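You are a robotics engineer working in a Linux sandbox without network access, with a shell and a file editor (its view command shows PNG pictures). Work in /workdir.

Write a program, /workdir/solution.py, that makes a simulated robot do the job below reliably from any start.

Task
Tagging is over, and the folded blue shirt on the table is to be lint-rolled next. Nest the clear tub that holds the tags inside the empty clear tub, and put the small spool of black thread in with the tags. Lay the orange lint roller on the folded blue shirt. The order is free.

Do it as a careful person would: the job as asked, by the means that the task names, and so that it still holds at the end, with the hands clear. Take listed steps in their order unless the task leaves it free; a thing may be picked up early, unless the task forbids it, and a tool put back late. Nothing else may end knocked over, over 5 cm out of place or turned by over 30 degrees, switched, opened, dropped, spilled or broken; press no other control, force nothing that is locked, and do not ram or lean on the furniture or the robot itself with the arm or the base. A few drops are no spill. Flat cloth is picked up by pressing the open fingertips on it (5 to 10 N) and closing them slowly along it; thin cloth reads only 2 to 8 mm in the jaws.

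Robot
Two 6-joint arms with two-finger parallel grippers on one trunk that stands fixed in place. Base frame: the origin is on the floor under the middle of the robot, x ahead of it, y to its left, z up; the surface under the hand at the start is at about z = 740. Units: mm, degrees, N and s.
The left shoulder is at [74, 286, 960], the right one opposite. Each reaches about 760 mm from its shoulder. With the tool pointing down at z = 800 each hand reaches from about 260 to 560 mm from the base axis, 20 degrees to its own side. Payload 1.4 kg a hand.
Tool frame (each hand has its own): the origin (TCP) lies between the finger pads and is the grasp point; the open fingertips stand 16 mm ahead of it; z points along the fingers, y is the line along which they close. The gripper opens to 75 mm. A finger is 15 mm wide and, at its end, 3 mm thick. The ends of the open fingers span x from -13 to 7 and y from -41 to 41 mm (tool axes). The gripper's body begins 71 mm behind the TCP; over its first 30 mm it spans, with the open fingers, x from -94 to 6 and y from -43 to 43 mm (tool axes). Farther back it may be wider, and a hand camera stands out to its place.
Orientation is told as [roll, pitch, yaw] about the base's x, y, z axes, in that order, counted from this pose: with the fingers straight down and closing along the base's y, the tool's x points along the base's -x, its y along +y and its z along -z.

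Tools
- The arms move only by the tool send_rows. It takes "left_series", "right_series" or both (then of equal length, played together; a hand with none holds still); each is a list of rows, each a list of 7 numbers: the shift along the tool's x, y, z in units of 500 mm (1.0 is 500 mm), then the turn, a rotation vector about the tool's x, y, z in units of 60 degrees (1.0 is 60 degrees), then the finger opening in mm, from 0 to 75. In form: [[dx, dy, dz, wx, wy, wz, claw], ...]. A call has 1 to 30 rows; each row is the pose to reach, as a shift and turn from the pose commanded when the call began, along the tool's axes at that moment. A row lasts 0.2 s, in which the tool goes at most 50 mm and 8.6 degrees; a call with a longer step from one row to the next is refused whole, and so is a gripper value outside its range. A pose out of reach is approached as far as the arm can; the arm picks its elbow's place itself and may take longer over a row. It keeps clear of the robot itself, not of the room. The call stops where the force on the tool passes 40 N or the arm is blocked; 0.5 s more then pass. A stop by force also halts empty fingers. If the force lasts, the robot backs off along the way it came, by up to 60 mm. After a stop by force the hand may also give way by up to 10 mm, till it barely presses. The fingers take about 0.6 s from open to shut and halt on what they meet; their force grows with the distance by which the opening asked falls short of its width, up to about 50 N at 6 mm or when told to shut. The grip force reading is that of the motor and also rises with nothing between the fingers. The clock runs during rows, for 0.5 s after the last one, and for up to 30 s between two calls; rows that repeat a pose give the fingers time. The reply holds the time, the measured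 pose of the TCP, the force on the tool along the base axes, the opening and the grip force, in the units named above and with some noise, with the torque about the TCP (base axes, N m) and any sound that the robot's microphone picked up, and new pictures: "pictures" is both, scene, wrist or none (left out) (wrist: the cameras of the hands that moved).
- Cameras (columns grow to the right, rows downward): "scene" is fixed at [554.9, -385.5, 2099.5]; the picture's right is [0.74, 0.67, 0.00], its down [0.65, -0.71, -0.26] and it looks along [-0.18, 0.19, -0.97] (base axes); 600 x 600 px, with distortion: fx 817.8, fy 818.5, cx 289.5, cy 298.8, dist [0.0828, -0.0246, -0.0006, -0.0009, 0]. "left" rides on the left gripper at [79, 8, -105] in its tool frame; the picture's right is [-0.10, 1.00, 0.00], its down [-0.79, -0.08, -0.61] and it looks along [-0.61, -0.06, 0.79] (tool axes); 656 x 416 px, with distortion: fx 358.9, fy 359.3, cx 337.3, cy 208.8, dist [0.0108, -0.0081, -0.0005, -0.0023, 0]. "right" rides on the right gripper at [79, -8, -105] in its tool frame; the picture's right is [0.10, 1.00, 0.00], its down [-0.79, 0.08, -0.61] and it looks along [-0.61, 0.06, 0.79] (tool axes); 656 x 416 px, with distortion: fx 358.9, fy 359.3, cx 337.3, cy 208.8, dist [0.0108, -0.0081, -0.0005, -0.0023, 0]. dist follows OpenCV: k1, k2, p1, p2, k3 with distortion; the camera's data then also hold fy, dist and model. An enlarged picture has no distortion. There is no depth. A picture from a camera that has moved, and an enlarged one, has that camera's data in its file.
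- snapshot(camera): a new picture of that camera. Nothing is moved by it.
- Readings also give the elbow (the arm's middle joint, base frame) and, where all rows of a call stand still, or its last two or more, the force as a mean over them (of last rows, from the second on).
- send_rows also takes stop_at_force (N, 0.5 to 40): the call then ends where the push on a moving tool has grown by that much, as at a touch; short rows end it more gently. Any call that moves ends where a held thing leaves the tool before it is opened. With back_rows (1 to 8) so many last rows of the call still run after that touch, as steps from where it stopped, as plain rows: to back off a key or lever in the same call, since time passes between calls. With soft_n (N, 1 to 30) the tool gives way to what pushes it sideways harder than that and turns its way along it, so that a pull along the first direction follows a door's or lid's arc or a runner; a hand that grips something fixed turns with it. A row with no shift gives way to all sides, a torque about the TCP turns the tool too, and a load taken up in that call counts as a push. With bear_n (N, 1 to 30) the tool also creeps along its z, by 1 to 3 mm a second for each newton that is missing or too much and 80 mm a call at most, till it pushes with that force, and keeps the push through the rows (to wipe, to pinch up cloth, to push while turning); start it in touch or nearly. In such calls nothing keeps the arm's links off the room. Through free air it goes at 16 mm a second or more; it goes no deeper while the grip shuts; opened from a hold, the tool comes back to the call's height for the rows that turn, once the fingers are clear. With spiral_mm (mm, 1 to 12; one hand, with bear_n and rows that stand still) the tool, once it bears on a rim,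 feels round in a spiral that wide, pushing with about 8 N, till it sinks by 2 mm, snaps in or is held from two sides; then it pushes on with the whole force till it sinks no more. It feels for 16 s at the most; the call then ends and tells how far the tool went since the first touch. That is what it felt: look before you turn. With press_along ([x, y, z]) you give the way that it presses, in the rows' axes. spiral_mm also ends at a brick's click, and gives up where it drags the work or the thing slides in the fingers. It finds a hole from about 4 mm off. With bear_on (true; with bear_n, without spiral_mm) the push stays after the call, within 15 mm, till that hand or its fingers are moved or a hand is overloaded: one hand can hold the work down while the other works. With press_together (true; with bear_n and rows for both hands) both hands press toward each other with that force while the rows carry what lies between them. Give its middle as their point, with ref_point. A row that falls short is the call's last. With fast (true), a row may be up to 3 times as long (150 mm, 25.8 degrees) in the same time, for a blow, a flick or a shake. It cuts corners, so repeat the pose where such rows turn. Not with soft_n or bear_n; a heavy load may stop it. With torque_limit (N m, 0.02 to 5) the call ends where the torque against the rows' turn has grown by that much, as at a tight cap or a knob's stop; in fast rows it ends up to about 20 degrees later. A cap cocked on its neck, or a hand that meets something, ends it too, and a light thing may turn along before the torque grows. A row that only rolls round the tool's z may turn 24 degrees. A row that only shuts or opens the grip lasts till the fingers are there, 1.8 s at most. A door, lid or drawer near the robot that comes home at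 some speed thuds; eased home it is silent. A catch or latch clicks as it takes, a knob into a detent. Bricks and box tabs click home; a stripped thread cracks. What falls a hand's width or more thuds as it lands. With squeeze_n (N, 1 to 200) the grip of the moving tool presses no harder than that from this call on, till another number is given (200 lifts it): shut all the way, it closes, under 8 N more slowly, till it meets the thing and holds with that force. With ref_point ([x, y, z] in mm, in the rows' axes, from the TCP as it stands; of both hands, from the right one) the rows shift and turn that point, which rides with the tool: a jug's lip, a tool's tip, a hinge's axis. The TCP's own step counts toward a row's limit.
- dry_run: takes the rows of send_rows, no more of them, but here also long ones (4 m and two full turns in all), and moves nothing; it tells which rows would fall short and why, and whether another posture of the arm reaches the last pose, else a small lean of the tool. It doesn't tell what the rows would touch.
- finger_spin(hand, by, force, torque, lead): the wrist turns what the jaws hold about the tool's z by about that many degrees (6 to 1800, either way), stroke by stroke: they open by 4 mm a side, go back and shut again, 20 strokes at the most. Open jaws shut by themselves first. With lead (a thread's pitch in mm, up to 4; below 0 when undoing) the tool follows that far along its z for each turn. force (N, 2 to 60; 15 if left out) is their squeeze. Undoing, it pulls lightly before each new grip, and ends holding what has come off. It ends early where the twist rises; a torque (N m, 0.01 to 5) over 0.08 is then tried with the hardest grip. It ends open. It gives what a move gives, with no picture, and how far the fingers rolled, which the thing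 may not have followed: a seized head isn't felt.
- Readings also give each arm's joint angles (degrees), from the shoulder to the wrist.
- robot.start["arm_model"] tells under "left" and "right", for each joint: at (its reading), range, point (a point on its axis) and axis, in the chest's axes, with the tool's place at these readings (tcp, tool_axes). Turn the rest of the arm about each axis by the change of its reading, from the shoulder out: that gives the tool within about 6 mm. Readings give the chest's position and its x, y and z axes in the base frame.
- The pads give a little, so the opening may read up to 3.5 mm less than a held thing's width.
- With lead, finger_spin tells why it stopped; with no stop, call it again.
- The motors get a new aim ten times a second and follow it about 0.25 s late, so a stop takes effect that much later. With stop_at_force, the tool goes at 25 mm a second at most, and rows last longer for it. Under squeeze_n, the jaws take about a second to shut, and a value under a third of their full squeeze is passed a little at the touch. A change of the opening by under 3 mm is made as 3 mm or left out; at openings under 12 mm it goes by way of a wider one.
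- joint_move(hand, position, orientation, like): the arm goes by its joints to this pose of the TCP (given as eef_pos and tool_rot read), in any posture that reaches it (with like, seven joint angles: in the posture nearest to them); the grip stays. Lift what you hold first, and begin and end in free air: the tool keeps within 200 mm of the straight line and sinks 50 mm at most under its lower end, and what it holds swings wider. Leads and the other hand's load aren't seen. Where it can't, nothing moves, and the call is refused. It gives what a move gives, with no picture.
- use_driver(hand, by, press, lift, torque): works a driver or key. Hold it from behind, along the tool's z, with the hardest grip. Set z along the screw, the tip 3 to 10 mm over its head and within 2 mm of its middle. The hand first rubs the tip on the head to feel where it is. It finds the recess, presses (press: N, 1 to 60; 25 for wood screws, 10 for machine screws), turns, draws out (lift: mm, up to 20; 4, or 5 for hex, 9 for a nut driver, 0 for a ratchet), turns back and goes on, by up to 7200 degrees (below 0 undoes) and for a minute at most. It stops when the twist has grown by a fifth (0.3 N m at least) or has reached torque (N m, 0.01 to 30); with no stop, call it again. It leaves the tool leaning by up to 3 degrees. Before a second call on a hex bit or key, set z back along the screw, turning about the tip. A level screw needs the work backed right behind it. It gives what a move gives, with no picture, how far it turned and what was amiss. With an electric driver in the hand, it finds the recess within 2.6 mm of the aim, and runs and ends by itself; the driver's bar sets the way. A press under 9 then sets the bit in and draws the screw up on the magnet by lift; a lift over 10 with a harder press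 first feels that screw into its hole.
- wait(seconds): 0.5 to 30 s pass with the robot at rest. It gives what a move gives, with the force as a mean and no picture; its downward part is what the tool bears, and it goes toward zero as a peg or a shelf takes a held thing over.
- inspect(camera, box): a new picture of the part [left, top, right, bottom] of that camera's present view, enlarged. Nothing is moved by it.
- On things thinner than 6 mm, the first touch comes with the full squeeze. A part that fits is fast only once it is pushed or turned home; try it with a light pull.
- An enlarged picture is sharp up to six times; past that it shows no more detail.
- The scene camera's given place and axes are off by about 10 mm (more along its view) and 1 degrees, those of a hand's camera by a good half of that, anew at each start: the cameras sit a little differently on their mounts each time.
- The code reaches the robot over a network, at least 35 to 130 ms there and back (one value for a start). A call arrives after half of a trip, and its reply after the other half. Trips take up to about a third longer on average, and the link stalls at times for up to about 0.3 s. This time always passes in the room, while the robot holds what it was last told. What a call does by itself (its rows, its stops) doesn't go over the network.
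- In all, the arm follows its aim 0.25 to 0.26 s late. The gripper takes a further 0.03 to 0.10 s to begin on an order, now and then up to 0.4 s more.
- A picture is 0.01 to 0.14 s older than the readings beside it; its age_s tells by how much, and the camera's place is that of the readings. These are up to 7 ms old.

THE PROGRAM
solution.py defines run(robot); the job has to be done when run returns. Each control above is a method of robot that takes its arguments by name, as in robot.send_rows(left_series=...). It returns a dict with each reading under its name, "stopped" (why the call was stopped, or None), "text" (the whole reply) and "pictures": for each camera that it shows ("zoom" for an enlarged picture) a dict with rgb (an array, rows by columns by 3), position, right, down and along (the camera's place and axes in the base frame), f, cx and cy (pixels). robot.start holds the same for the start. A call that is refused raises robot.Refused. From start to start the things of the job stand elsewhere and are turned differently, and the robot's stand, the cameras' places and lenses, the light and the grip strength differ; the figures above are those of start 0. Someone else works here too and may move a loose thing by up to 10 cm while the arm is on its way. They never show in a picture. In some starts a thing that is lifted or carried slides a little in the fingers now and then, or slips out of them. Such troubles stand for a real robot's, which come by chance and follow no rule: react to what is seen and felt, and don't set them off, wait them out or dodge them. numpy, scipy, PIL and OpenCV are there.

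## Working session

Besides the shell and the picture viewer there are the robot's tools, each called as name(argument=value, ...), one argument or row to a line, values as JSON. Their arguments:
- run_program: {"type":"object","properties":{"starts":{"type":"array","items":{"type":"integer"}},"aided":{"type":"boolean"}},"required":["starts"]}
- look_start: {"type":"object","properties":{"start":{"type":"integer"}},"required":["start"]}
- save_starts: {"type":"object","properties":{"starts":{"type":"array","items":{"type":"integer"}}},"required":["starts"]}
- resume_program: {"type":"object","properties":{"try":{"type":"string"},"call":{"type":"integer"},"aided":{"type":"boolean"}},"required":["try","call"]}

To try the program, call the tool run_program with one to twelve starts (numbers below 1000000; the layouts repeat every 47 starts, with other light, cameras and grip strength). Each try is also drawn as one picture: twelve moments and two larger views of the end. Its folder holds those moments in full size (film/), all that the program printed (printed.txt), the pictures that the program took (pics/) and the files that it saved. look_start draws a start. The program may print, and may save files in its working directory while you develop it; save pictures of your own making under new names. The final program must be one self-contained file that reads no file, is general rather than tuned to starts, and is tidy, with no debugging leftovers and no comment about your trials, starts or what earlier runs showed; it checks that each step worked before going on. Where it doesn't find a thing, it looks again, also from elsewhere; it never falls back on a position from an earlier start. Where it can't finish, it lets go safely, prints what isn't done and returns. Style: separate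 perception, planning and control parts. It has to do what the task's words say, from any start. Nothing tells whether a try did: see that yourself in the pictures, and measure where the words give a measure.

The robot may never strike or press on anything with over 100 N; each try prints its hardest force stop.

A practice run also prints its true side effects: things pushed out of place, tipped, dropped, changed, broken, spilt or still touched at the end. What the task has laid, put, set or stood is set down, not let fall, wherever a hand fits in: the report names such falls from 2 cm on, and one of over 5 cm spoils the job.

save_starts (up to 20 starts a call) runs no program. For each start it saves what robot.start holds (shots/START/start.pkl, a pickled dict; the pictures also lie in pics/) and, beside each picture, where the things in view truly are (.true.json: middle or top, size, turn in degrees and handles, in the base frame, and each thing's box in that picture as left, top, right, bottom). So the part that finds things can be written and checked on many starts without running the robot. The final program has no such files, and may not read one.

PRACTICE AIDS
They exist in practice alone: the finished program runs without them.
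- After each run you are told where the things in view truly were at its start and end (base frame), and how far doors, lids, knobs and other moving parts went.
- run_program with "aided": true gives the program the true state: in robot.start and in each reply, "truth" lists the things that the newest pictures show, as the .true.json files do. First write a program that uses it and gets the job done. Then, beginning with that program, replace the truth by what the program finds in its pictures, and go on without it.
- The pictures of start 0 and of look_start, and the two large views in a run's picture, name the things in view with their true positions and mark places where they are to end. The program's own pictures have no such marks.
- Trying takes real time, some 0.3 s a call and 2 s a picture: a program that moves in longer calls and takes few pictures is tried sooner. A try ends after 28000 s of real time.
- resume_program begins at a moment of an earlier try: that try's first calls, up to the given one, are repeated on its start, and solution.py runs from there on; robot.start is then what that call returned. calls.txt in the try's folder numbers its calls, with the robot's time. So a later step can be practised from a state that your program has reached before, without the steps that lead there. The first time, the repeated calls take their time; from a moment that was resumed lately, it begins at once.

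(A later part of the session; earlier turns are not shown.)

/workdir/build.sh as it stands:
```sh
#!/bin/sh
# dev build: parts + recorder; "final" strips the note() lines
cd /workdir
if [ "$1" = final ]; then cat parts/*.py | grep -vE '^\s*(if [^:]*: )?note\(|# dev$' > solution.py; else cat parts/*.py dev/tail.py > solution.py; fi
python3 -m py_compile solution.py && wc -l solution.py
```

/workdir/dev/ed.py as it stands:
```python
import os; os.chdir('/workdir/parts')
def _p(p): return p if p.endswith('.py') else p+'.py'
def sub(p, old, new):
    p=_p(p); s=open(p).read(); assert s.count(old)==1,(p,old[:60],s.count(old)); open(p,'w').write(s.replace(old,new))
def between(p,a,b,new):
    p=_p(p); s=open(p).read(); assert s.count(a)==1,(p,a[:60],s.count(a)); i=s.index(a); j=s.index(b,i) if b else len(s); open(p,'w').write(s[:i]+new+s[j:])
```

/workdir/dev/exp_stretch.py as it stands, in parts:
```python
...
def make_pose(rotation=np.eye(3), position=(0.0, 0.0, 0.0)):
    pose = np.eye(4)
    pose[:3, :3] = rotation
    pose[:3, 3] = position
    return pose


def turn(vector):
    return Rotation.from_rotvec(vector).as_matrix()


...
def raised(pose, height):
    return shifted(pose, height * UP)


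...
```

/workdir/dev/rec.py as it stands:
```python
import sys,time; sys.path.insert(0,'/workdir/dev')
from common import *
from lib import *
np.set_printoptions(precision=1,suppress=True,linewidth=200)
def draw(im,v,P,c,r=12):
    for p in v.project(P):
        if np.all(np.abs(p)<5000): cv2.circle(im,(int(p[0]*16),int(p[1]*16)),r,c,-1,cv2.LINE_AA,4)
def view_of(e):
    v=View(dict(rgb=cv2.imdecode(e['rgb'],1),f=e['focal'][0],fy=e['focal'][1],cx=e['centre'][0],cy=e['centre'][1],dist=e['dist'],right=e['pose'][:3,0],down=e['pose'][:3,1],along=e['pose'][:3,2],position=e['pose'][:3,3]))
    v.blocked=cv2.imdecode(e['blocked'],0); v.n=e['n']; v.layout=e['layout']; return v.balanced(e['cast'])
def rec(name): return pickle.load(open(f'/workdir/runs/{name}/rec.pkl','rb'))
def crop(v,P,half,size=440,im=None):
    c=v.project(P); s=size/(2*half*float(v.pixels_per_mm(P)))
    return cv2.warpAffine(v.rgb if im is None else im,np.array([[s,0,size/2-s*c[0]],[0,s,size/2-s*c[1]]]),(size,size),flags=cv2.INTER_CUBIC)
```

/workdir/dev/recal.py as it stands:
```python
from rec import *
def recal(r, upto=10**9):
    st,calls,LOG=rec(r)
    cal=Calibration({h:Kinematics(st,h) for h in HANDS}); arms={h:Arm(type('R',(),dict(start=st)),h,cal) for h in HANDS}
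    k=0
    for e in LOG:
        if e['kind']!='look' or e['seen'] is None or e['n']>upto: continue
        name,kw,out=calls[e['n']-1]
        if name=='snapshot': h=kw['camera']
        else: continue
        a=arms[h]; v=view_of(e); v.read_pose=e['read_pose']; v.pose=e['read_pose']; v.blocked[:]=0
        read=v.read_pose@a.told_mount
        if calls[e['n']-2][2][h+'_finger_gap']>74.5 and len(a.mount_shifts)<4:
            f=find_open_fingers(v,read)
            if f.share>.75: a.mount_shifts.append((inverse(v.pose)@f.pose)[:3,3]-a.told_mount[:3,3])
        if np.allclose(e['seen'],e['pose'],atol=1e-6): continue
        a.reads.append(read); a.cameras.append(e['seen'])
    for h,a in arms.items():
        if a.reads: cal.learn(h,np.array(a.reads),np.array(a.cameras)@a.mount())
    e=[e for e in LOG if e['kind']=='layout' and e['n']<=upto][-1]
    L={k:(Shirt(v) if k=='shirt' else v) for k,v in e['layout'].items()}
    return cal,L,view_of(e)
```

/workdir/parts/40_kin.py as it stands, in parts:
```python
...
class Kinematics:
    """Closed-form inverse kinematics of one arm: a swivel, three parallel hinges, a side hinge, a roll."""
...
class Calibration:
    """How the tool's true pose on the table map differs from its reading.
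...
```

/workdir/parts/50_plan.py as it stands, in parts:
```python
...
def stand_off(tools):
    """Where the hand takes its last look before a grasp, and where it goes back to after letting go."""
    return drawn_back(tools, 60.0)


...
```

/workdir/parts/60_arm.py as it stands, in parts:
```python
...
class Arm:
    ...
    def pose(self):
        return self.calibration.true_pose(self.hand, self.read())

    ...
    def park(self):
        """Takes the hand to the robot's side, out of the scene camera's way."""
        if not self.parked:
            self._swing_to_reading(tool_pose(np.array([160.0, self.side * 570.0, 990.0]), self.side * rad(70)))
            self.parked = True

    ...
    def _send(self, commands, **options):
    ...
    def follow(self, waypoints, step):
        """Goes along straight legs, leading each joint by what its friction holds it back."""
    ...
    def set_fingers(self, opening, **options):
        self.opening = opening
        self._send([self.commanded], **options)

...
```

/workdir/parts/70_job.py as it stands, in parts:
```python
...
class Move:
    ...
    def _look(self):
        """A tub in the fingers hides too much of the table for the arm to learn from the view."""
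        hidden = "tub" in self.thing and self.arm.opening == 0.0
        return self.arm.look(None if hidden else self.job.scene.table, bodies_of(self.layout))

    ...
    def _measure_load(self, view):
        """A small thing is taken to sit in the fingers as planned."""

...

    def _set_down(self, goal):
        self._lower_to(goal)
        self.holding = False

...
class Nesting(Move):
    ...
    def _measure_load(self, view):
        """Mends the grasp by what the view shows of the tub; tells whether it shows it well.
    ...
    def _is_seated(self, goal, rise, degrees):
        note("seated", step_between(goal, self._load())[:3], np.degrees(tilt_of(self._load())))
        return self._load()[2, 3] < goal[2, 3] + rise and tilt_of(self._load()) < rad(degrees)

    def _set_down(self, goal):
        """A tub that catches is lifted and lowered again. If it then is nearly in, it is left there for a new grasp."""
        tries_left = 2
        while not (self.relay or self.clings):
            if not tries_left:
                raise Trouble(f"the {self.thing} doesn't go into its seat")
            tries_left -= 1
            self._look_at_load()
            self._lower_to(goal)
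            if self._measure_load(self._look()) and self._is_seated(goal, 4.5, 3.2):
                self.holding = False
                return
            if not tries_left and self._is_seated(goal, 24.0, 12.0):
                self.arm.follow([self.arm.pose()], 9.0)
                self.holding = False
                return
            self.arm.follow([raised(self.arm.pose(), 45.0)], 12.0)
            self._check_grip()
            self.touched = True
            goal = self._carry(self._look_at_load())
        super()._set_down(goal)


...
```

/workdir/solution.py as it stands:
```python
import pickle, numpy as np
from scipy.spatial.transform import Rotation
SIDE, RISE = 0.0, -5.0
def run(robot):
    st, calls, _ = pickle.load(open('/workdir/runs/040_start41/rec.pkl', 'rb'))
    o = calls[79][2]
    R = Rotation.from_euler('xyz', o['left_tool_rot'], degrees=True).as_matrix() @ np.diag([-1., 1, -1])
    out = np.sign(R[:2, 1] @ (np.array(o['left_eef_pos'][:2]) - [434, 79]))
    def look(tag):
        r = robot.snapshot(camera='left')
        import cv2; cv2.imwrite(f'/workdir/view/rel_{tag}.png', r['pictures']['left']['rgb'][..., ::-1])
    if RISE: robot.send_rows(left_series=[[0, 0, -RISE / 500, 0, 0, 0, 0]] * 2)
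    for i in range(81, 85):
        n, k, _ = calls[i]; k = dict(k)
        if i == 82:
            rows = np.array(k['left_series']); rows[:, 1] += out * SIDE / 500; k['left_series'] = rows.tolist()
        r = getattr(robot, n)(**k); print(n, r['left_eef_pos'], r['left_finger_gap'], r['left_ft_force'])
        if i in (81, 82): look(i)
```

View /workdir/view/rel.png

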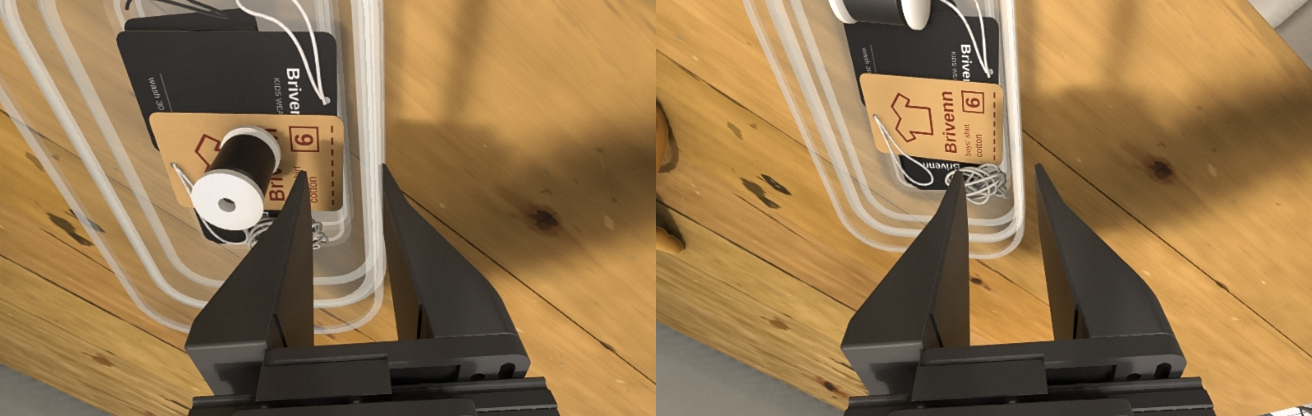

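```bash
cd /workdir; cat > dev/exp_release.py <<'EOF'
import sys; sys.path.insert(0, '/workdir/dev')
import recal as M
import numpy as np, cv2
PRESS, RISE = 5.0, 2.0
def run(robot):
    st, calls, _ = M.rec('040_start41')
    cal = M.Calibration({h: M.Kinematics(st, h) for h in M.HANDS})
    arm = M.Arm(type('R', (), dict(start=st)), 'left', cal); arm.robot = robot
    for n, k, o in calls[:81]:
        if n == 'joint_move' and k['hand'] == 'left':
            arm.commanded = M.make_pose(M.Rotation.from_euler('xyz', k['orientation'], degrees=True).as_matrix() @ M.FINGERS_DOWN, k['position'])
        if n == 'send_rows' and 'left_series' in k:
            r = np.array(k['left_series'][-1]); arm.commanded = arm.commanded @ M.make_pose(M.turn(r[3:6] * M.rad(60)), r[:3] * 500)
    arm.reply, arm.opening = calls[79][2], 0.0
    ims = []
    def say(tag, pic=False):
        print(tag, arm.reply['left_eef_pos'], arm.reply['left_ft_force'])
        if pic: ims.append(robot.snapshot(camera='left')['pictures']['left']['rgb'][..., ::-1])
    if PRESS: arm._send([M.raised(arm.commanded, -PRESS)] * 2); say('pressed')
    if RISE: arm.follow([M.raised(arm.pose(), RISE)], 9.0); say('risen')
    arm.set_fingers(29.5); say('open', True)
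    arm.follow([M.stand_off(arm.pose())], 16.0); say('back', True)
    cv2.imwrite('/workdir/view/rel.png', np.hstack(ims))
    arm.park()
EOF
cp dev/exp_release.py solution.py
```

```text
(no output)
```

resume_program(
  try="040_start41",
  call=81,
)

```text
start 41: the program ran to its end; ended at 126 s after 7 calls; force stops 0; side effects: none; picture: runs/045_start41/film.png
truly, at the start (base frame, mm): tag tub middle [351.0, -120.0, 765.0], turned -98.0 degrees; lower plastic tub top [434.0, 79.0, 742.0], turned 131.0 degrees; thread spool middle [387.0, -337.0, 761.0], turned -93.0 degrees; tag tub top [351.0, -120.0, 742.0], turned -98.0 degrees; lint roller middle [710.0, -117.0, 763.0], turned 113.0 degrees; folded blue shirt middle [453.0, -481.0, 742.0], its own corners [[560.0, -437.0, 741.0], [568.0, -489.0, 741.0], [534.0, -393.0, 742.0], [558.0, -538.0, 743.0]], 30% lying open; tag string middle [311.0, -85.0, 746.0]; length of tag string middle [290.0, -117.0, 744.0]; strung black hang tag middle [329.0, -117.0, 747.0], turned -13.0 degrees; strung brown hang tag middle [362.0, -122.0, 747.0], turned 167.0 degrees; lower plastic tub middle [434.0, 79.0, 765.0], turned 131.0 degrees; bare black tag card middle [337.0, -130.0, 743.0], turned -98.0 degrees; bare black tag card middle [343.0, -131.0, 745.0], turned -98.0 degrees; bare black tag card middle [366.0, -134.0, 746.0], turned -99.0 degrees; bare black tag card middle [368.0, -134.0, 745.0], turned -96.0 degrees; hank of tag string middle [407.0, -119.0, 753.0]
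truly, at the end (base frame, mm): tag tub middle [432.0, 81.0, 781.0], turned -50.0 degrees; lower plastic tub top [432.0, 81.0, 742.0], turned 131.0 degrees; thread spool middle [433.0, 84.0, 785.0], turned -37.0 degrees; tag tub top [432.0, 81.0, 758.0], turned -50.0 degrees; lint roller middle [710.0, -117.0, 763.0], turned 113.0 degrees; folded blue shirt middle [453.0, -481.0, 742.0], its own corners [[560.0, -437.0, 741.0], [568.0, -489.0, 741.0], [534.0, -393.0, 742.0], [558.0, -538.0, 743.0]], 30% lying open; shirt button middle [400.0, -489.0, 744.0], turned -81.0 degrees; shirt button middle [497.0, -474.0, 746.0], turned -81.0 degrees
pressed [397.9, 120.7, 801.9] [-1.2, 0.1, 5.0]
risen [397.2, 120.1, 804.3] [3.3, -1.2, -1.4]
open [397.4, 120.1, 804.4] [1.0, -0.6, -1.6]
back [388.3, 127.2, 862.8] [-0.5, -0.3, -2.4]
```

View /workdir/view/rel.png

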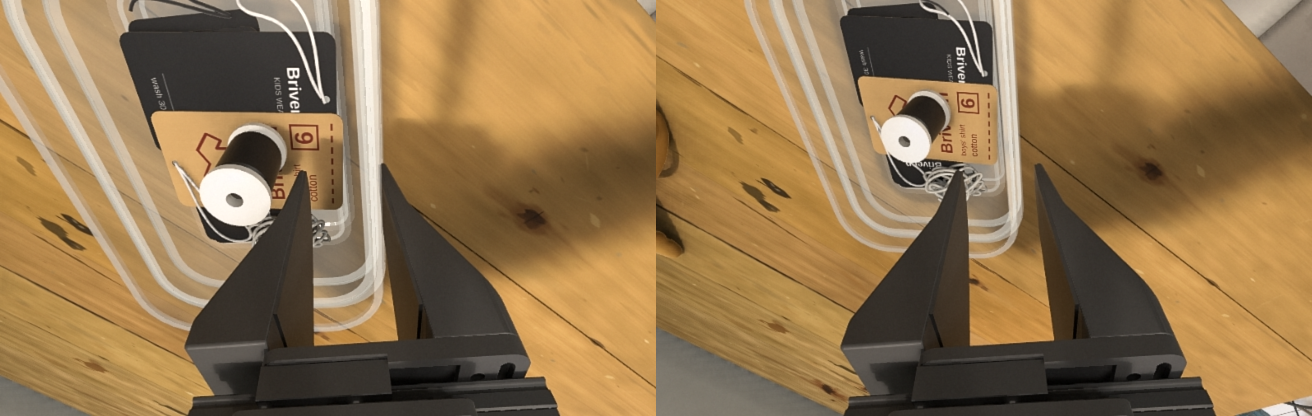

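```bash
cd /workdir; sed 's/^PRESS, RISE = .*/PRESS, RISE = 9.0, 0.0/' dev/exp_release.py > solution.py
```

```text
(no output)
```

resume_program(
  try="040_start41",
  call=81,
)

```text
start 41: the program ran to its end; ended at 125 s after 6 calls; force stops 0; side effects: none; picture: runs/046_start41/film.png
truly, at the start (base frame, mm): tag tub middle [351.0, -120.0, 765.0], turned -98.0 degrees; lower plastic tub top [434.0, 79.0, 742.0], turned 131.0 degrees; thread spool middle [387.0, -337.0, 761.0], turned -93.0 degrees; tag tub top [351.0, -120.0, 742.0], turned -98.0 degrees; lint roller middle [710.0, -117.0, 763.0], turned 113.0 degrees; folded blue shirt middle [453.0, -481.0, 742.0], its own corners [[560.0, -437.0, 741.0], [568.0, -489.0, 741.0], [534.0, -393.0, 742.0], [558.0, -538.0, 743.0]], 30% lying open; tag string middle [311.0, -85.0, 746.0]; length of tag string middle [290.0, -117.0, 744.0]; strung black hang tag middle [329.0, -117.0, 747.0], turned -13.0 degrees; strung brown hang tag middle [362.0, -122.0, 747.0], turned 167.0 degrees; lower plastic tub middle [434.0, 79.0, 765.0], turned 131.0 degrees; bare black tag card middle [337.0, -130.0, 743.0], turned -98.0 degrees; bare black tag card middle [343.0, -131.0, 745.0], turned -98.0 degrees; bare black tag card middle [366.0, -134.0, 746.0], turned -99.0 degrees; bare black tag card middle [368.0, -134.0, 745.0], turned -96.0 degrees; hank of tag string middle [407.0, -119.0, 753.0]
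truly, at the end (base frame, mm): tag tub middle [433.0, 76.0, 781.0], turned -50.0 degrees; lower plastic tub top [433.0, 77.0, 742.0], turned 130.0 degrees; thread spool middle [432.0, 84.0, 785.0], turned -51.0 degrees; tag tub top [433.0, 76.0, 758.0], turned -50.0 degrees; lint roller middle [710.0, -117.0, 763.0], turned 113.0 degrees; folded blue shirt middle [453.0, -481.0, 742.0], its own corners [[560.0, -437.0, 741.0], [568.0, -489.0, 741.0], [534.0, -393.0, 742.0], [558.0, -538.0, 743.0]], 30% lying open; shirt button middle [400.0, -489.0, 744.0], turned -81.0 degrees; shirt button middle [497.0, -474.0, 746.0], turned -81.0 degrees
pressed [397.8, 120.2, 801.2] [-2.0, 0.6, 6.6]
open [399.4, 118.1, 800.2] [-0.3, -1.1, 5.0]
back [389.9, 127.6, 857.9] [-0.7, -0.6, -1.5]
```

```bash
cd /workdir; sed 's/^PRESS, RISE = .*/PRESS, RISE = 9.0, 2.0/' dev/exp_release.py > solution.py
```

```text
(no output)
```

resume_program(
  try="040_start41",
  call=81,
)

```text
start 41: the program ran to its end; ended at 126 s after 7 calls; force stops 0; side effects: none; picture: runs/047_start41/film.png
truly, at the start (base frame, mm): tag tub middle [351.0, -120.0, 765.0], turned -98.0 degrees; lower plastic tub top [434.0, 79.0, 742.0], turned 131.0 degrees; thread spool middle [387.0, -337.0, 761.0], turned -93.0 degrees; tag tub top [351.0, -120.0, 742.0], turned -98.0 degrees; lint roller middle [710.0, -117.0, 763.0], turned 113.0 degrees; folded blue shirt middle [453.0, -481.0, 742.0], its own corners [[560.0, -437.0, 741.0], [568.0, -489.0, 741.0], [534.0, -393.0, 742.0], [558.0, -538.0, 743.0]], 30% lying open; tag string middle [311.0, -85.0, 746.0]; length of tag string middle [290.0, -117.0, 744.0]; strung black hang tag middle [329.0, -117.0,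 747.0], turned -13.0 degrees; strung brown hang tag middle [362.0, -122.0, 747.0], turned 167.0 degrees; lower plastic tub middle [434.0, 79.0, 765.0], turned 131.0 degrees; bare black tag card middle [337.0, -130.0, 743.0], turned -98.0 degrees; bare black tag card middle [343.0, -131.0, 745.0], turned -98.0 degrees; bare black tag card middle [366.0, -134.0, 746.0], turned -99.0 degrees; bare black tag card middle [368.0, -134.0, 745.0], turned -96.0 degrees; hank of tag string middle [407.0, -119.0, 753.0]
truly, at the end (base frame, mm): tag tub middle [433.0, 81.0, 781.0], turned -50.0 degrees; lower plastic tub top [433.0, 80.0, 742.0], turned 130.0 degrees; thread spool middle [434.0, 80.0, 785.0], turned -37.0 degrees; tag tub top [433.0, 81.0, 758.0], turned -50.0 degrees; lint roller middle [710.0, -117.0, 763.0], turned 113.0 degrees; folded blue shirt middle [453.0, -481.0, 742.0], its own corners [[560.0, -437.0, 741.0], [568.0, -489.0, 741.0], [534.0, -393.0, 742.0], [558.0, -538.0, 743.0]], 30% lying open; shirt button middle [400.0, -489.0, 744.0], turned -81.0 degrees; shirt button middle [497.0, -474.0, 746.0], turned -81.0 degrees
pressed [397.8, 120.2, 801.1] [-1.9, 0.7, 6.9]
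risen [397.7, 119.3, 804.1] [5.4, -2.5, -1.1]
open [398.4, 119.2, 805.0] [0.8, 0.0, -0.5]
back [388.6, 127.0, 861.9] [0.3, 0.1, -1.8]
```

```bash
cd /workdir; cat > /tmp/e3.py <<'EOF'
import sys; sys.path.insert(0,'/workdir/dev')
from ed import *
sub('70_job','''            if self._measure_load(self._look()) and self._is_seated(goal, 4.5, 3.2):
                self.holding = False
                return
            if not tries_left and self._is_seated(goal, 24.0, 12.0):
                self.arm.follow([self.arm.pose()], 9.0)
                self.holding = False
                return
''','''            seated = self._measure_load(self._look()) and self._is_seated(goal, 4.5, 3.2)
            if seated or (not tries_left and self._is_seated(goal, 24.0, 12.0)):
                self._ease_off()
                return
''')
sub('70_job','''    def _set_down(self, goal):
        """A tub that catches''','''    def _ease_off(self):
        """Takes the outer fingertip off the lower tub's rim, so that the hand doesn't spring when it opens."""
        self.arm.follow([raised(self.arm.pose(), 2.0)], 9.0)
        self.holding = False

    def _set_down(self, goal):
        """A tub that catches''')
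EOF
python3 /tmp/e3.py; ./build.sh final; python3 dev/lint.py; cp solution.py dev/final_048.py; python3 -c "print([s%47 for s in (181,182,183,184,185,186,187,238,301,412,523,634)])"
```

```text
2650 solution.py
unused arg _measure_load view 2307
[40, 41, 42, 43, 44, 45, 46, 3, 19, 36, 6, 23]
```

run_program(
  starts=[181,182,183,184,185,186,187,238,301,412,523,634],
)

```text
start 181: the program ran to its end; ended at 202 s after 130 calls; force stops 0; side effects: none; picture: runs/048_start181/film.png
truly, at the start (base frame, mm): tag tub middle [301.0, -94.0, 765.0], turned -105.0 degrees; lower plastic tub top [343.0, 174.0, 742.0], turned 95.0 degrees; thread spool middle [267.0, -193.0, 761.0], turned -38.0 degrees; tag tub top [301.0, -94.0, 742.0], turned -105.0 degrees; lint roller middle [581.0, -89.0, 763.0], turned -174.0 degrees; folded blue shirt middle [403.0, -481.0, 742.0], its own corners [[510.0, -436.0, 741.0], [518.0, -489.0, 741.0], [484.0, -393.0, 742.0], [508.0, -538.0, 743.0]], 30% lying open; tag string middle [265.0, -55.0, 746.0]; tag string middle [329.0, -134.0, 748.0]; strung black hang tag middle [279.0, -88.0, 747.0], turned -19.0 degrees; length of tag string middle [241.0, -84.0, 744.0]; bare black tag card middle [315.0, -109.0, 746.0], turned -106.0 degrees; strung brown hang tag middle [312.0, -96.0, 747.0], turned 161.0 degrees; bare black tag card middle [317.0, -109.0, 745.0], turned -102.0 degrees; bare black tag card middle [293.0, -103.0, 745.0], turned -104.0 degrees; lower plastic tub middle [343.0, 174.0, 765.0], turned 95.0 degrees; bare black tag card middle [287.0, -102.0, 743.0], turned -104.0 degrees
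truly, at the end (base frame, mm): tag tub middle [343.0, 177.0, 781.0], turned -84.0 degrees; lower plastic tub top [343.0, 177.0, 742.0], turned 96.0 degrees; thread spool middle [341.0, 171.0, 785.0], turned -19.0 degrees; tag tub top [343.0, 177.0, 758.0], turned -84.0 degrees; lint roller middle [405.0, -476.0, 765.0], turned 109.0 degrees; folded blue shirt middle [403.0, -480.0, 742.0], its own corners [[509.0, -436.0, 741.0], [518.0, -488.0, 741.0], [484.0, -392.0, 742.0], [507.0, -536.0, 743.0]], 30% lying open; sticky roll middle [324.0, -504.0, 767.0], turned to -25.2 degrees (shut 0.0, open 360.0); shirt button middle [351.0, -489.0, 744.0], turned -80.0 degrees
truly, parts that move: sticky roll turns from 0 (shut) to 360 (open) degrees: -6 at the start, -25.9 to -6 on the way, -25.2 at the end
The job is done.

start 182: the program ran to its end; ended at 191 s after 129 calls; force stops 0; side effects: none; picture: runs/048_start182/film.png
truly, at the start (base frame, mm): tag tub middle [351.0, -120.0, 765.0], turned -98.0 degrees; lower plastic tub top [434.0, 79.0, 742.0], turned 131.0 degrees; thread spool middle [387.0, -337.0, 761.0], turned -93.0 degrees; tag tub top [351.0, -120.0, 742.0], turned -98.0 degrees; lint roller middle [710.0, -117.0, 763.0], turned 113.0 degrees; folded blue shirt middle [453.0, -481.0, 742.0], its own corners [[560.0, -437.0, 741.0], [568.0, -489.0, 741.0], [534.0, -393.0, 742.0], [558.0, -538.0, 743.0]], 30% lying open; tag string middle [311.0, -85.0, 746.0]; length of tag string middle [290.0, -117.0, 744.0]; strung black hang tag middle [329.0, -117.0, 747.0], turned -13.0 degrees; strung brown hang tag middle [362.0, -122.0, 747.0], turned 167.0 degrees; bare black tag card middle [337.0, -130.0, 743.0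], turned -98.0 degrees; bare black tag card middle [343.0, -131.0, 745.0], turned -98.0 degrees; shirt button middle [400.0, -489.0, 744.0], turned -81.0 degrees; lower plastic tub middle [434.0, 79.0, 765.0], turned 131.0 degrees; bare black tag card middle [366.0, -134.0, 746.0], turned -99.0 degrees; bare black tag card middle [368.0, -134.0, 745.0], turned -96.0 degrees
truly, at the end (base frame, mm): tag tub middle [422.0, 81.0, 781.0], turned -50.0 degrees; lower plastic tub top [423.0, 82.0, 742.0], turned 130.0 degrees; thread spool middle [418.0, 75.0, 785.0], turned -41.0 degrees; tag tub top [422.0, 81.0, 758.0], turned -50.0 degrees; lint roller middle [454.0, -479.0, 766.0], turned 108.0 degrees; folded blue shirt middle [453.0, -481.0, 742.0], its own corners [[560.0, -437.0, 741.0], [568.0, -489.0, 741.0], [534.0, -393.0, 742.0], [558.0, -538.0, 743.0]], 30% lying open; sticky roll middle [372.0, -505.0, 767.0], turned to 3.1 degrees (shut 0.0, open 360.0); shirt button middle [401.0, -491.0, 744.0], turned -80.0 degrees
truly, parts that move: sticky roll turns from 0 (shut) to 360 (open) degrees: -5.9 at the start, -5.9 to 5 on the way, 3.1 at the end
The job is done.

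start 183: the program ran to its end; ended at 188 s after 129 calls; force stops 0; side effects: none; picture: runs/048_start183/film.png
truly, at the start (base frame, mm): tag tub middle [492.0, -43.0, 765.0], turned -82.0 degrees; lower plastic tub top [419.0, 153.0, 742.0], turned -42.0 degrees; thread spool middle [366.0, -204.0, 761.0], turned -130.0 degrees; tag tub top [492.0, -43.0, 742.0], turned -82.0 degrees; lint roller middle [519.0, -206.0, 763.0], turned -93.0 degrees; folded blue shirt middle [453.0, -431.0, 742.0], its own corners [[560.0, -387.0, 741.0], [568.0, -439.0, 741.0], [534.0, -343.0, 742.0], [558.0, -488.0, 743.0]], 30% lying open; lower plastic tub middle [419.0, 153.0, 765.0], turned -42.0 degrees; tag string middle [444.0, -21.0, 746.0]; length of tag string middle [433.0, -57.0, 744.0]; shirt button middle [400.0, -439.0, 744.0], turned -81.0 degrees; strung black hang tag middle [470.0, -46.0, 747.0], turned 3.0 degrees; bare black tag card middle [482.0, -56.0, 743.0], turned -82.0 degrees; bare black tag card middle [488.0, -55.0, 745.0], turned -82.0 degrees; shirt button middle [497.0, -424.0, 746.0], turned -81.0 degrees; strung brown hang tag middle [503.0, -42.0, 747.0], turned -177.0 degrees; bare black tag card middle [510.0, -52.0, 746.0], turned -83.0 degrees
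truly, at the end (base frame, mm): tag tub middle [416.0, 154.0, 781.0], turned -43.0 degrees; lower plastic tub top [416.0, 154.0, 742.0], turned -43.0 degrees; thread spool middle [414.0, 155.0, 785.0], turned -86.0 degrees; tag tub top [416.0, 154.0, 758.0], turned -43.0 degrees; lint roller middle [461.0, -430.0, 766.0], turned -99.0 degrees; folded blue shirt middle [453.0, -431.0, 742.0], its own corners [[560.0, -387.0, 741.0], [568.0, -439.0, 741.0], [534.0, -343.0, 742.0], [558.0, -488.0, 743.0]], 30% lying open; shirt button middle [401.0, -440.0, 744.0], turned -81.0 degrees; shirt button middle [497.0, -424.0, 746.0], turned -81.0 degrees
truly, parts that move: sticky roll turns from 0 (shut) to 360 (open) degrees: -5.9 at the start, -53.7 to -5.9 on the way, -53.7 at the end
The job is done.

start 184: the program ran to its end; ended at 186 s after 132 calls; force stops 0; side effects: none; picture: runs/048_start184/film.png
truly, at the start (base frame, mm): tag tub middle [388.0, -66.0, 765.0], turned 78.0 degrees; lower plastic tub top [549.0, 189.0, 742.0], turned -97.0 degrees; thread spool middle [345.0, -265.0, 761.0], turned -53.0 degrees; tag tub top [388.0, -66.0, 742.0], turned 78.0 degrees; lint roller middle [517.0, -240.0, 763.0], turned -90.0 degrees; folded blue shirt middle [453.0, -481.0, 742.0], its own corners [[560.0, -436.0, 741.0], [568.0, -489.0, 741.0], [534.0, -393.0, 742.0], [558.0, -538.0, 743.0]], 30% lying open; hank of tag string middle [332.0, -64.0, 753.0]; tag string middle [358.0, -28.0, 748.0]; bare black tag card middle [374.0, -51.0, 746.0], turned 77.0 degrees; bare black tag card middle [372.0, -51.0, 745.0], turned 81.0 degrees; strung brown hang tag middle [377.0, -64.0, 747.0], turned -17.0 degrees; bare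 black tag card middle [402.0, -57.0, 743.0], turned 79.0 degrees; strung black hang tag middle [410.0, -70.0, 747.0], turned 164.0 degrees; tag string middle [426.0, -103.0, 746.0]; length of tag string middle [448.0, -73.0, 744.0]; shirt button middle [400.0, -489.0, 744.0], turned -81.0 degrees
truly, at the end (base frame, mm): tag tub middle [547.0, 195.0, 781.0], turned 82.0 degrees; lower plastic tub top [548.0, 197.0, 742.0], turned -98.0 degrees; thread spool middle [546.0, 194.0, 785.0], turned -47.0 degrees; tag tub top [547.0, 195.0, 758.0], turned 82.0 degrees; lint roller middle [459.0, -481.0, 766.0], turned -60.0 degrees; folded blue shirt middle [453.0, -481.0, 742.0], its own corners [[560.0, -436.0, 741.0], [568.0, -489.0, 741.0], [534.0, -393.0, 742.0], [558.0, -538.0, 743.0]], 30% lying open; shirt button middle [400.0, -489.0, 744.0], turned -81.0 degrees; shirt button middle [497.0, -473.0, 746.0], turned -81.0 degrees; sticky roll middle [534.0, -438.0, 767.0], turned to -5.0 degrees (shut 0.0, open 360.0)
truly, parts that move: sticky roll turns from 0 (shut) to 360 (open) degrees: -5.9 at the start, -13.4 to -3.1 on the way, -5 at the end
The job is done.

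start 185: the program ran to its end; ended at 190 s after 132 calls; force stops 0; side effects: none; picture: runs/048_start185/film.png
truly, at the start (base frame, mm): tag tub middle [436.0, -26.0, 765.0], turned 81.0 degrees; lower plastic tub top [402.0, 238.0, 742.0], turned -171.0 degrees; thread spool middle [307.0, -204.0, 761.0], turned -109.0 degrees; tag tub top [436.0, -26.0, 742.0], turned 81.0 degrees; lint roller middle [527.0, -192.0, 763.0], turned -95.0 degrees; folded blue shirt middle [453.0, -431.0, 742.0], its own corners [[560.0, -387.0, 741.0], [568.0, -439.0, 741.0], [534.0, -343.0, 742.0], [558.0, -488.0, 743.0]], 30% lying open; hank of tag string middle [380.0, -26.0, 753.0]; tag string middle [404.0, 11.0, 748.0]; bare black tag card middle [419.0, -12.0, 745.0], turned 83.0 degrees; bare black tag card middle [421.0, -12.0, 746.0], turned 80.0 degrees; strung brown hang tag middle [425.0, -24.0, 747.0], turned -14.0 degrees; shirt button middle [400.0, -439.0, 744.0], turned -81.0 degrees; bare black tag card middle [450.0, -17.0, 743.0], turned 81.0 degrees; lower plastic tub middle [402.0, 238.0, 765.0], turned -171.0 degrees; strung black hang tag middle [458.0, -30.0, 747.0], turned 166.0 degrees; shirt button middle [497.0, -424.0, 746.0], turned -81.0 degrees
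truly, at the end (base frame, mm): tag tub middle [401.0, 236.0, 781.0], turned -171.0 degrees; lower plastic tub top [401.0, 237.0, 742.0], turned -170.0 degrees; thread spool middle [401.0, 237.0, 785.0], turned 6.0 degrees; tag tub top [401.0, 236.0, 758.0], turned -171.0 degrees; lint roller middle [461.0, -432.0, 766.0], turned -99.0 degrees; folded blue shirt middle [453.0, -431.0, 742.0], its own corners [[560.0, -387.0, 741.0], [568.0, -439.0, 741.0], [534.0, -343.0, 742.0], [558.0, -488.0, 743.0]], 30% lying open; shirt button middle [401.0, -440.0, 744.0], turned -81.0 degrees; length of tag string middle [377.0, 294.0, 760.0]; shirt button middle [497.0, -424.0, 746.0], turned -81.0 degrees; tag string middle [421.0, 284.0, 762.0]
truly, parts that move: sticky roll turns from 0 (shut) to 360 (open) degrees: -5.9 at the start, -50.8 to -5.9 on the way, -50.8 at the end
The job is done.

start 186: the program ran to its end; ended at 193 s after 129 calls; force stops 0; side effects: none; picture: runs/048_start186/film.png
truly, at the start (base frame, mm): tag tub middle [513.0, -66.0, 765.0], turned 85.0 degrees; lower plastic tub top [537.0, 221.0, 742.0], turned 164.0 degrees; thread spool middle [407.0, -221.0, 761.0], turned -145.0 degrees; tag tub top [513.0, -66.0, 742.0], turned 85.0 degrees; lint roller middle [567.0, -240.0, 763.0], turned -90.0 degrees; folded blue shirt middle [503.0, -481.0, 742.0], its own corners [[610.0, -437.0, 741.0], [618.0, -489.0, 741.0], [584.0, -393.0, 742.0], [608.0, -538.0, 743.0]], 30% lying open; hank of tag string middle [458.0, -70.0, 753.0]; tag string middle [479.0, -31.0, 748.0]; bare black tag card middle [495.0, -53.0, 745.0], turned 87.0 degrees; bare black tag card middle [497.0, -53.0, 746.0], turned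 84.0 degrees; strung brown hang tag middle [502.0, -65.0, 747.0], turned -10.0 degrees; strung black hang tag middle [535.0, -68.0, 747.0], turned 170.0 degrees; tag string middle [555.0, -98.0, 746.0]; bare black tag card middle [526.0, -56.0, 743.0], turned 85.0 degrees; shirt button middle [450.0, -489.0, 744.0], turned -81.0 degrees; lower plastic tub middle [537.0, 221.0, 765.0], turned 164.0 degrees
truly, at the end (base frame, mm): tag tub middle [534.0, 218.0, 781.0], turned 163.0 degrees; lower plastic tub top [534.0, 219.0, 742.0], turned 163.0 degrees; thread spool middle [532.0, 214.0, 785.0], turned -78.0 degrees; tag tub top [534.0, 218.0, 758.0], turned 163.0 degrees; lint roller middle [520.0, -480.0, 765.0], turned -101.0 degrees; folded blue shirt middle [503.0, -481.0, 742.0], its own corners [[610.0, -437.0, 741.0], [618.0, -489.0, 741.0], [584.0, -393.0, 742.0], [608.0, -538.0, 743.0]], 30% lying open; shirt button middle [451.0, -490.0, 744.0], turned -81.0 degrees
truly, parts that move: sticky roll turns from 0 (shut) to 360 (open) degrees: -5.9 at the start, -47.5 to -5.9 on the way, -47.5 at the end
The job is done.

start 187: the program ran to its end; ended at 181 s after 127 calls; force stops 0; side effects: none; picture: runs/048_start187/film.png
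truly, at the start (base frame, mm): tag tub middle [450.0, -40.0, 765.0], turned -90.0 degrees; lower plastic tub top [458.0, 188.0, 742.0], turned -125.0 degrees; thread spool middle [355.0, -227.0, 761.0], turned -80.0 degrees; tag tub top [450.0, -40.0, 742.0], turned -90.0 degrees; lint roller middle [558.0, -211.0, 763.0], turned -88.0 degrees; folded blue shirt middle [453.0, -431.0, 742.0], its own corners [[560.0, -387.0, 741.0], [568.0, -439.0, 741.0], [534.0, -343.0, 742.0], [558.0, -488.0, 743.0]], 30% lying open; tag string middle [405.0, -11.0, 746.0]; length of tag string middle [390.0, -45.0, 744.0]; strung black hang tag middle [427.0, -40.0, 747.0], turned -5.0 degrees; bare black tag card middle [438.0, -52.0, 743.0], turned -90.0 degrees; bare black tag card middle [444.0, -52.0, 745.0], turned -90.0 degrees; strung brown hang tag middle [461.0, -40.0, 747.0], turned 175.0 degrees; shirt button middle [400.0, -439.0, 744.0], turned -81.0 degrees; bare black tag card middle [467.0, -52.0, 746.0], turned -91.0 degrees; bare black tag card middle [469.0, -51.0, 745.0], turned -88.0 degrees; lower plastic tub middle [458.0, 188.0, 765.0], turned -125.0 degrees
truly, at the end (base frame, mm): tag tub middle [461.0, 195.0, 781.0], turned -127.0 degrees; lower plastic tub top [461.0, 193.0, 742.0], turned -127.0 degrees; thread spool middle [461.0, 194.0, 785.0], turned -118.0 degrees; tag tub top [461.0, 195.0, 758.0], turned -127.0 degrees; lint roller middle [459.0, -429.0, 766.0], turned -100.0 degrees; folded blue shirt middle [453.0, -431.0, 742.0], its own corners [[560.0, -386.0, 741.0], [568.0, -439.0, 741.0], [534.0, -343.0, 742.0], [558.0, -488.0, 743.0]], 30% lying open; shirt button middle [401.0, -440.0, 744.0], turned -81.0 degrees; shirt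 button middle [497.0, -424.0, 746.0], turned -81.0 degrees
truly, parts that move: sticky roll turns from 0 (shut) to 360 (open) degrees: -5.9 at the start, -17.5 to 0.4 on the way, -17.5 at the end; kitchen scale tare button slides from 0 (shut) to 2 (open) mm: -0 at the start, -0 to -0 on the way, -0 at the end
The job is done.

start 238: the program ran to its end; ended at 275 s after 180 calls; force stops 0; side effects: none; picture: runs/048_start238/film.png
truly, at the start (base frame, mm): tag tub middle [360.0, 197.0, 765.0], turned -143.0 degrees; lower plastic tub top [171.0, 471.0, 742.0], turned -168.0 degrees; thread spool middle [467.0, 74.0, 761.0], turned -31.0 degrees; tag tub top [360.0, 197.0, 742.0], turned -143.0 degrees; lint roller middle [487.0, 467.0, 763.0], turned -140.0 degrees; folded blue shirt middle [660.0, 51.0, 742.0], its own corners [[705.0, 158.0, 741.0], [748.0, 127.0, 741.0], [656.0, 171.0, 742.0], [775.0, 85.0, 743.0]], 30% lying open; length of tag string middle [320.0, 242.0, 744.0]; tag string middle [357.0, 250.0, 746.0]; lower plastic tub middle [171.0, 471.0, 765.0], turned -168.0 degrees; strung black hang tag middle [347.0, 215.0, 747.0], turned -58.0 degrees; bare black tag card middle [344.0, 200.0, 743.0], turned -143.0 degrees; bare black tag card middle [348.0, 195.0, 745.0], turned -143.0 degrees; strung brown hang tag middle [367.0, 188.0, 747.0], turned 122.0 degrees; bare black tag card middle [361.0, 177.0, 746.0], turned -144.0 degrees; tag string middle [358.0, 149.0, 748.0]; hank of tag string middle [400.0, 159.0, 753.0]
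truly, at the end (base frame, mm): tag tub middle [205.0, 498.0, 781.0], turned -143.0 degrees; lower plastic tub top [203.0, 497.0, 742.0], turned -143.0 degrees; thread spool middle [224.0, 515.0, 780.0], turned -57.0 degrees; tag tub top [205.0, 498.0, 758.0], turned -143.0 degrees; lint roller middle [651.0, 65.0, 767.0], turned -79.0 degrees; folded blue shirt middle [660.0, 51.0, 742.0], its own corners [[705.0, 158.0, 741.0], [748.0, 127.0, 741.0], [656.0, 171.0, 742.0], [775.0, 85.0, 743.0]], 30% lying open; strung black hang tag middle [179.0, 504.0, 785.0], turned -81.0 degrees; tag string middle [200.0, 530.0, 767.0]; strung brown hang tag middle [205.0, 485.0, 779.0], turned 117.0 degrees; tag string middle [198.0, 452.0, 790.0]; bare black tag card middle [192.0, 504.0, 761.0], turned -146.0 degrees; bare black tag card middle [183.0, 502.0, 759.0], turned -144.0 degrees; bare black tag card middle [204.0, 487.0, 762.0], turned -146.0 degrees; bare black tag card middle [198.0, 484.0, 760.0], turned -144.0 degrees; lower plastic tub middle [203.0, 497.0, 765.0], turned -143.0 degrees; bare black tag card middle [204.0, 482.0, 761.0], turned -144.0 degrees
truly, parts that move: sticky roll turns from 0 (shut) to 360 (open) degrees: -5.7 at the start, -66.3 to -5.7 on the way, -65.7 at the end; kitchen scale tare button slides from 0 (shut) to 2 (open) mm: -0 at the start, -0 to -0 on the way, -0 at the end
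Trouble: the roller isn't seen where it was.
The job is done.

start 301: the program ran to its end; ended at 186 s after 129 calls; force stops 0; side effects: none; picture: runs/048_start301/film.png
truly, at the start (base frame, mm): tag tub middle [411.0, -168.0, 765.0], turned 179.0 degrees; lower plastic tub top [405.0, 65.0, 742.0], turned -6.0 degrees; thread spool middle [314.0, -208.0, 761.0], turned 11.0 degrees; tag tub top [411.0, -168.0, 742.0], turned 179.0 degrees; lint roller middle [629.0, -147.0, 763.0], turned 176.0 degrees; folded blue shirt middle [453.0, -531.0, 742.0], its own corners [[560.0, -487.0, 741.0], [568.0, -539.0, 741.0], [534.0, -443.0, 742.0], [558.0, -588.0, 743.0]], 30% lying open; lower plastic tub middle [405.0, 65.0, 765.0], turned -6.0 degrees; length of tag string middle [407.0, -108.0, 744.0]; tag string middle [379.0, -205.0, 748.0]; hank of tag string middle [419.0, -223.0, 753.0]; strung black hang tag middle [411.0, -146.0, 747.0], turned -96.0 degrees; bare black tag card middle [400.0, -156.0, 743.0], turned 179.0 degrees; bare black tag card middle [400.0, -162.0, 745.0], turned 179.0 degrees; tag string middle [440.0, -124.0, 746.0]; bare black tag card middle [399.0, -187.0, 745.0], turned -179.0 degrees; bare black tag card middle [399.0, -185.0, 746.0], turned 178.0 degrees
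truly, at the end (base frame, mm): tag tub middle [400.0, 63.0, 781.0], turned 172.0 degrees; lower plastic tub top [399.0, 64.0, 742.0], turned -8.0 degrees; thread spool middle [400.0, 65.0, 785.0], turned 2.0 degrees; tag tub top [400.0, 63.0, 758.0], turned 172.0 degrees; lint roller middle [446.0, -518.0, 766.0], turned 99.0 degrees; folded blue shirt middle [453.0, -531.0, 742.0], its own corners [[560.0, -487.0, 741.0], [568.0, -539.0, 741.0], [534.0, -443.0, 742.0], [558.0, -588.0, 743.0]], 30% lying open; sticky roll middle [361.0, -532.0, 767.0], turned to -12.7 degrees (shut 0.0, open 360.0); shirt button middle [401.0, -540.0, 744.0], turned -80.0 degrees
truly, parts that move: sticky roll turns from 0 (shut) to 360 (open) degrees: -5.9 at the start, -14.2 to -5.9 on the way, -12.7 at the end
The job is done.

start 412: the program ran to its end; ended at 182 s after 129 calls; force stops 0; side effects: none; picture: runs/048_start412/film.png
truly, at the start (base frame, mm): tag tub middle [474.0, -73.0, 765.0], turned -73.0 degrees; lower plastic tub top [471.0, 125.0, 742.0], turned -169.0 degrees; thread spool middle [377.0, -292.0, 761.0], turned 13.0 degrees; tag tub top [474.0, -73.0, 742.0], turned -73.0 degrees; lint roller middle [530.0, -259.0, 763.0], turned -86.0 degrees; folded blue shirt middle [453.0, -481.0, 742.0], its own corners [[560.0, -437.0, 741.0], [568.0, -489.0, 741.0], [534.0, -393.0, 742.0], [558.0, -538.0, 743.0]], 30% lying open; tag string middle [423.0, -59.0, 746.0]; shirt button middle [400.0, -489.0, 744.0], turned -81.0 degrees; length of tag string middle [418.0, -96.0, 744.0]; lower plastic tub middle [471.0, 125.0, 765.0], turned -169.0 degrees; strung black hang tag middle [452.0, -80.0, 747.0], turned 12.0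 degrees; bare black tag card middle [466.0, -88.0, 743.0], turned -73.0 degrees; strung brown hang tag middle [485.0, -70.0, 747.0], turned -168.0 degrees; shirt button middle [497.0, -474.0, 746.0], turned -81.0 degrees; bare black tag card middle [494.0, -79.0, 746.0], turned -74.0 degrees; bare black tag card middle [495.0, -79.0, 745.0], turned -71.0 degrees
truly, at the end (base frame, mm): tag tub middle [472.0, 125.0, 781.0], turned 8.0 degrees; lower plastic tub top [474.0, 125.0, 742.0], turned -171.0 degrees; thread spool middle [471.0, 121.0, 785.0], turned 100.0 degrees; tag tub top [472.0, 125.0, 758.0], turned 8.0 degrees; lint roller middle [462.0, -483.0, 766.0], turned -100.0 degrees; folded blue shirt middle [453.0, -481.0, 742.0], its own corners [[560.0, -437.0, 741.0], [568.0, -490.0, 741.0], [535.0, -394.0, 742.0], [558.0, -539.0, 743.0]], 30% lying open; shirt button middle [401.0, -490.0, 744.0], turned -81.0 degrees; shirt button middle [497.0, -475.0, 746.0], turned -81.0 degrees; sticky roll middle [546.0, -497.0, 767.0], turned to -48.6 degrees (shut 0.0, open 360.0)
truly, parts that move: sticky roll turns from 0 (shut) to 360 (open) degrees: -5.9 at the start, -60.3 to -5.9 on the way, -48.6 at the end
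The job is done.

start 523: the program ran to its end; ended at 220 s after 153 calls; force stops 0; side effects: black tag tipped; black tag tipped; black tag tipped; black tag tipped; black tag tipped; picture: runs/048_start523/film.png
truly, at the start (base frame, mm): tag tub middle [341.0, -116.0, 765.0], turned 165.0 degrees; lower plastic tub top [509.0, 107.0, 742.0], turned -161.0 degrees; thread spool middle [295.0, -395.0, 761.0], turned -170.0 degrees; tag tub top [341.0, -116.0, 742.0], turned 165.0 degrees; lint roller middle [517.0, -244.0, 763.0], turned -179.0 degrees; folded blue shirt middle [403.0, -531.0, 742.0], its own corners [[510.0, -486.0, 741.0], [518.0, -539.0, 741.0], [484.0, -443.0, 742.0], [508.0, -588.0, 743.0]], 30% lying open; length of tag string middle [351.0, -56.0, 744.0]; strung black hang tag middle [347.0, -94.0, 747.0], turned -109.0 degrees; bare black tag card middle [331.0, -107.0, 745.0], turned 166.0 degrees; bare black tag card middle [333.0, -102.0, 743.0], turned 166.0 degrees; tag string middle [380.0, -80.0, 746.0]; strung brown hang tag middle [338.0, -127.0, 747.0], turned 70.0 degrees; bare black tag card middle [326.0, -130.0, 746.0], turned 164.0 degrees; bare black tag card middle [325.0, -132.0, 745.0], turned 168.0 degrees; tag string middle [301.0, -144.0, 748.0]; hank of tag string middle [336.0, -171.0, 753.0]
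truly, at the end (base frame, mm): tag tub middle [502.0, 112.0, 781.0], turned -161.0 degrees; lower plastic tub top [504.0, 113.0, 742.0], turned -161.0 degrees; thread spool middle [468.0, 112.0, 780.0], turned 8.0 degrees; tag tub top [502.0, 112.0, 758.0], turned -161.0 degrees; lint roller middle [406.0, -529.0, 765.0], turned 110.0 degrees; folded blue shirt middle [403.0, -531.0, 742.0], its own corners [[510.0, -486.0, 741.0], [518.0, -539.0, 741.0], [484.0, -443.0, 742.0], [508.0, -588.0, 743.0]], 30% lying open; sticky roll middle [325.0, -559.0, 767.0], turned to -20.0 degrees (shut 0.0, open 360.0); shirt button middle [351.0, -539.0, 744.0], turned -81.0 degrees
truly, parts that move: sticky roll turns from 0 (shut) to 360 (open) degrees: -5.9 at the start, -20.1 to -5.9 on the way, -20 at the end
The job is done.

start 634: the program ran to its end; ended at 223 s after 151 calls; force stops 0; side effects: none; picture: runs/048_start634/film.png
truly, at the start (base frame, mm): tag tub middle [538.0, -72.0, 765.0], turned 84.0 degrees; lower plastic tub top [434.0, 135.0, 742.0], turned 122.0 degrees; thread spool middle [358.0, -198.0, 761.0], turned 177.0 degrees; tag tub top [538.0, -72.0, 742.0], turned 84.0 degrees; lint roller middle [583.0, -253.0, 763.0], turned -101.0 degrees; folded blue shirt middle [503.0, -481.0, 742.0], its own corners [[610.0, -437.0, 741.0], [618.0, -489.0, 741.0], [584.0, -393.0, 742.0], [608.0, -538.0, 743.0]], 30% lying open; lower plastic tub middle [434.0, 135.0, 765.0], turned 122.0 degrees; hank of tag string middle [482.0, -75.0, 753.0]; tag string middle [504.0, -37.0, 748.0]; bare black tag card middle [520.0, -59.0, 745.0], turned 86.0 degrees; bare black tag card middle [522.0, -59.0, 746.0], turned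 83.0 degrees; strung brown hang tag middle [527.0, -71.0, 747.0], turned -11.0 degrees; bare black tag card middle [551.0, -62.0, 743.0], turned 84.0 degrees; shirt button middle [450.0, -489.0, 744.0], turned -81.0 degrees; strung black hang tag middle [560.0, -75.0, 747.0], turned 169.0 degrees; tag string middle [579.0, -105.0, 746.0]
truly, at the end (base frame, mm): tag tub middle [439.0, 132.0, 781.0], turned 120.0 degrees; lower plastic tub top [440.0, 131.0, 742.0], turned 120.0 degrees; thread spool middle [434.0, 139.0, 785.0], turned -155.0 degrees; tag tub top [439.0, 132.0, 758.0], turned 120.0 degrees; lint roller middle [512.0, -480.0, 766.0], turned -100.0 degrees; folded blue shirt middle [503.0, -481.0, 742.0], its own corners [[610.0, -437.0, 741.0], [618.0, -489.0, 741.0], [585.0, -393.0, 742.0], [608.0, -538.0, 743.0]], 30% lying open; shirt button middle [451.0, -490.0, 744.0], turned -81.0 degrees
truly, parts that move: sticky roll turns from 0 (shut) to 360 (open) degrees: -5.9 at the start, -190.8 to -5.9 on the way, -190.8 at the end
Trouble: the roller isn't seen where it was.
The job is done.
```

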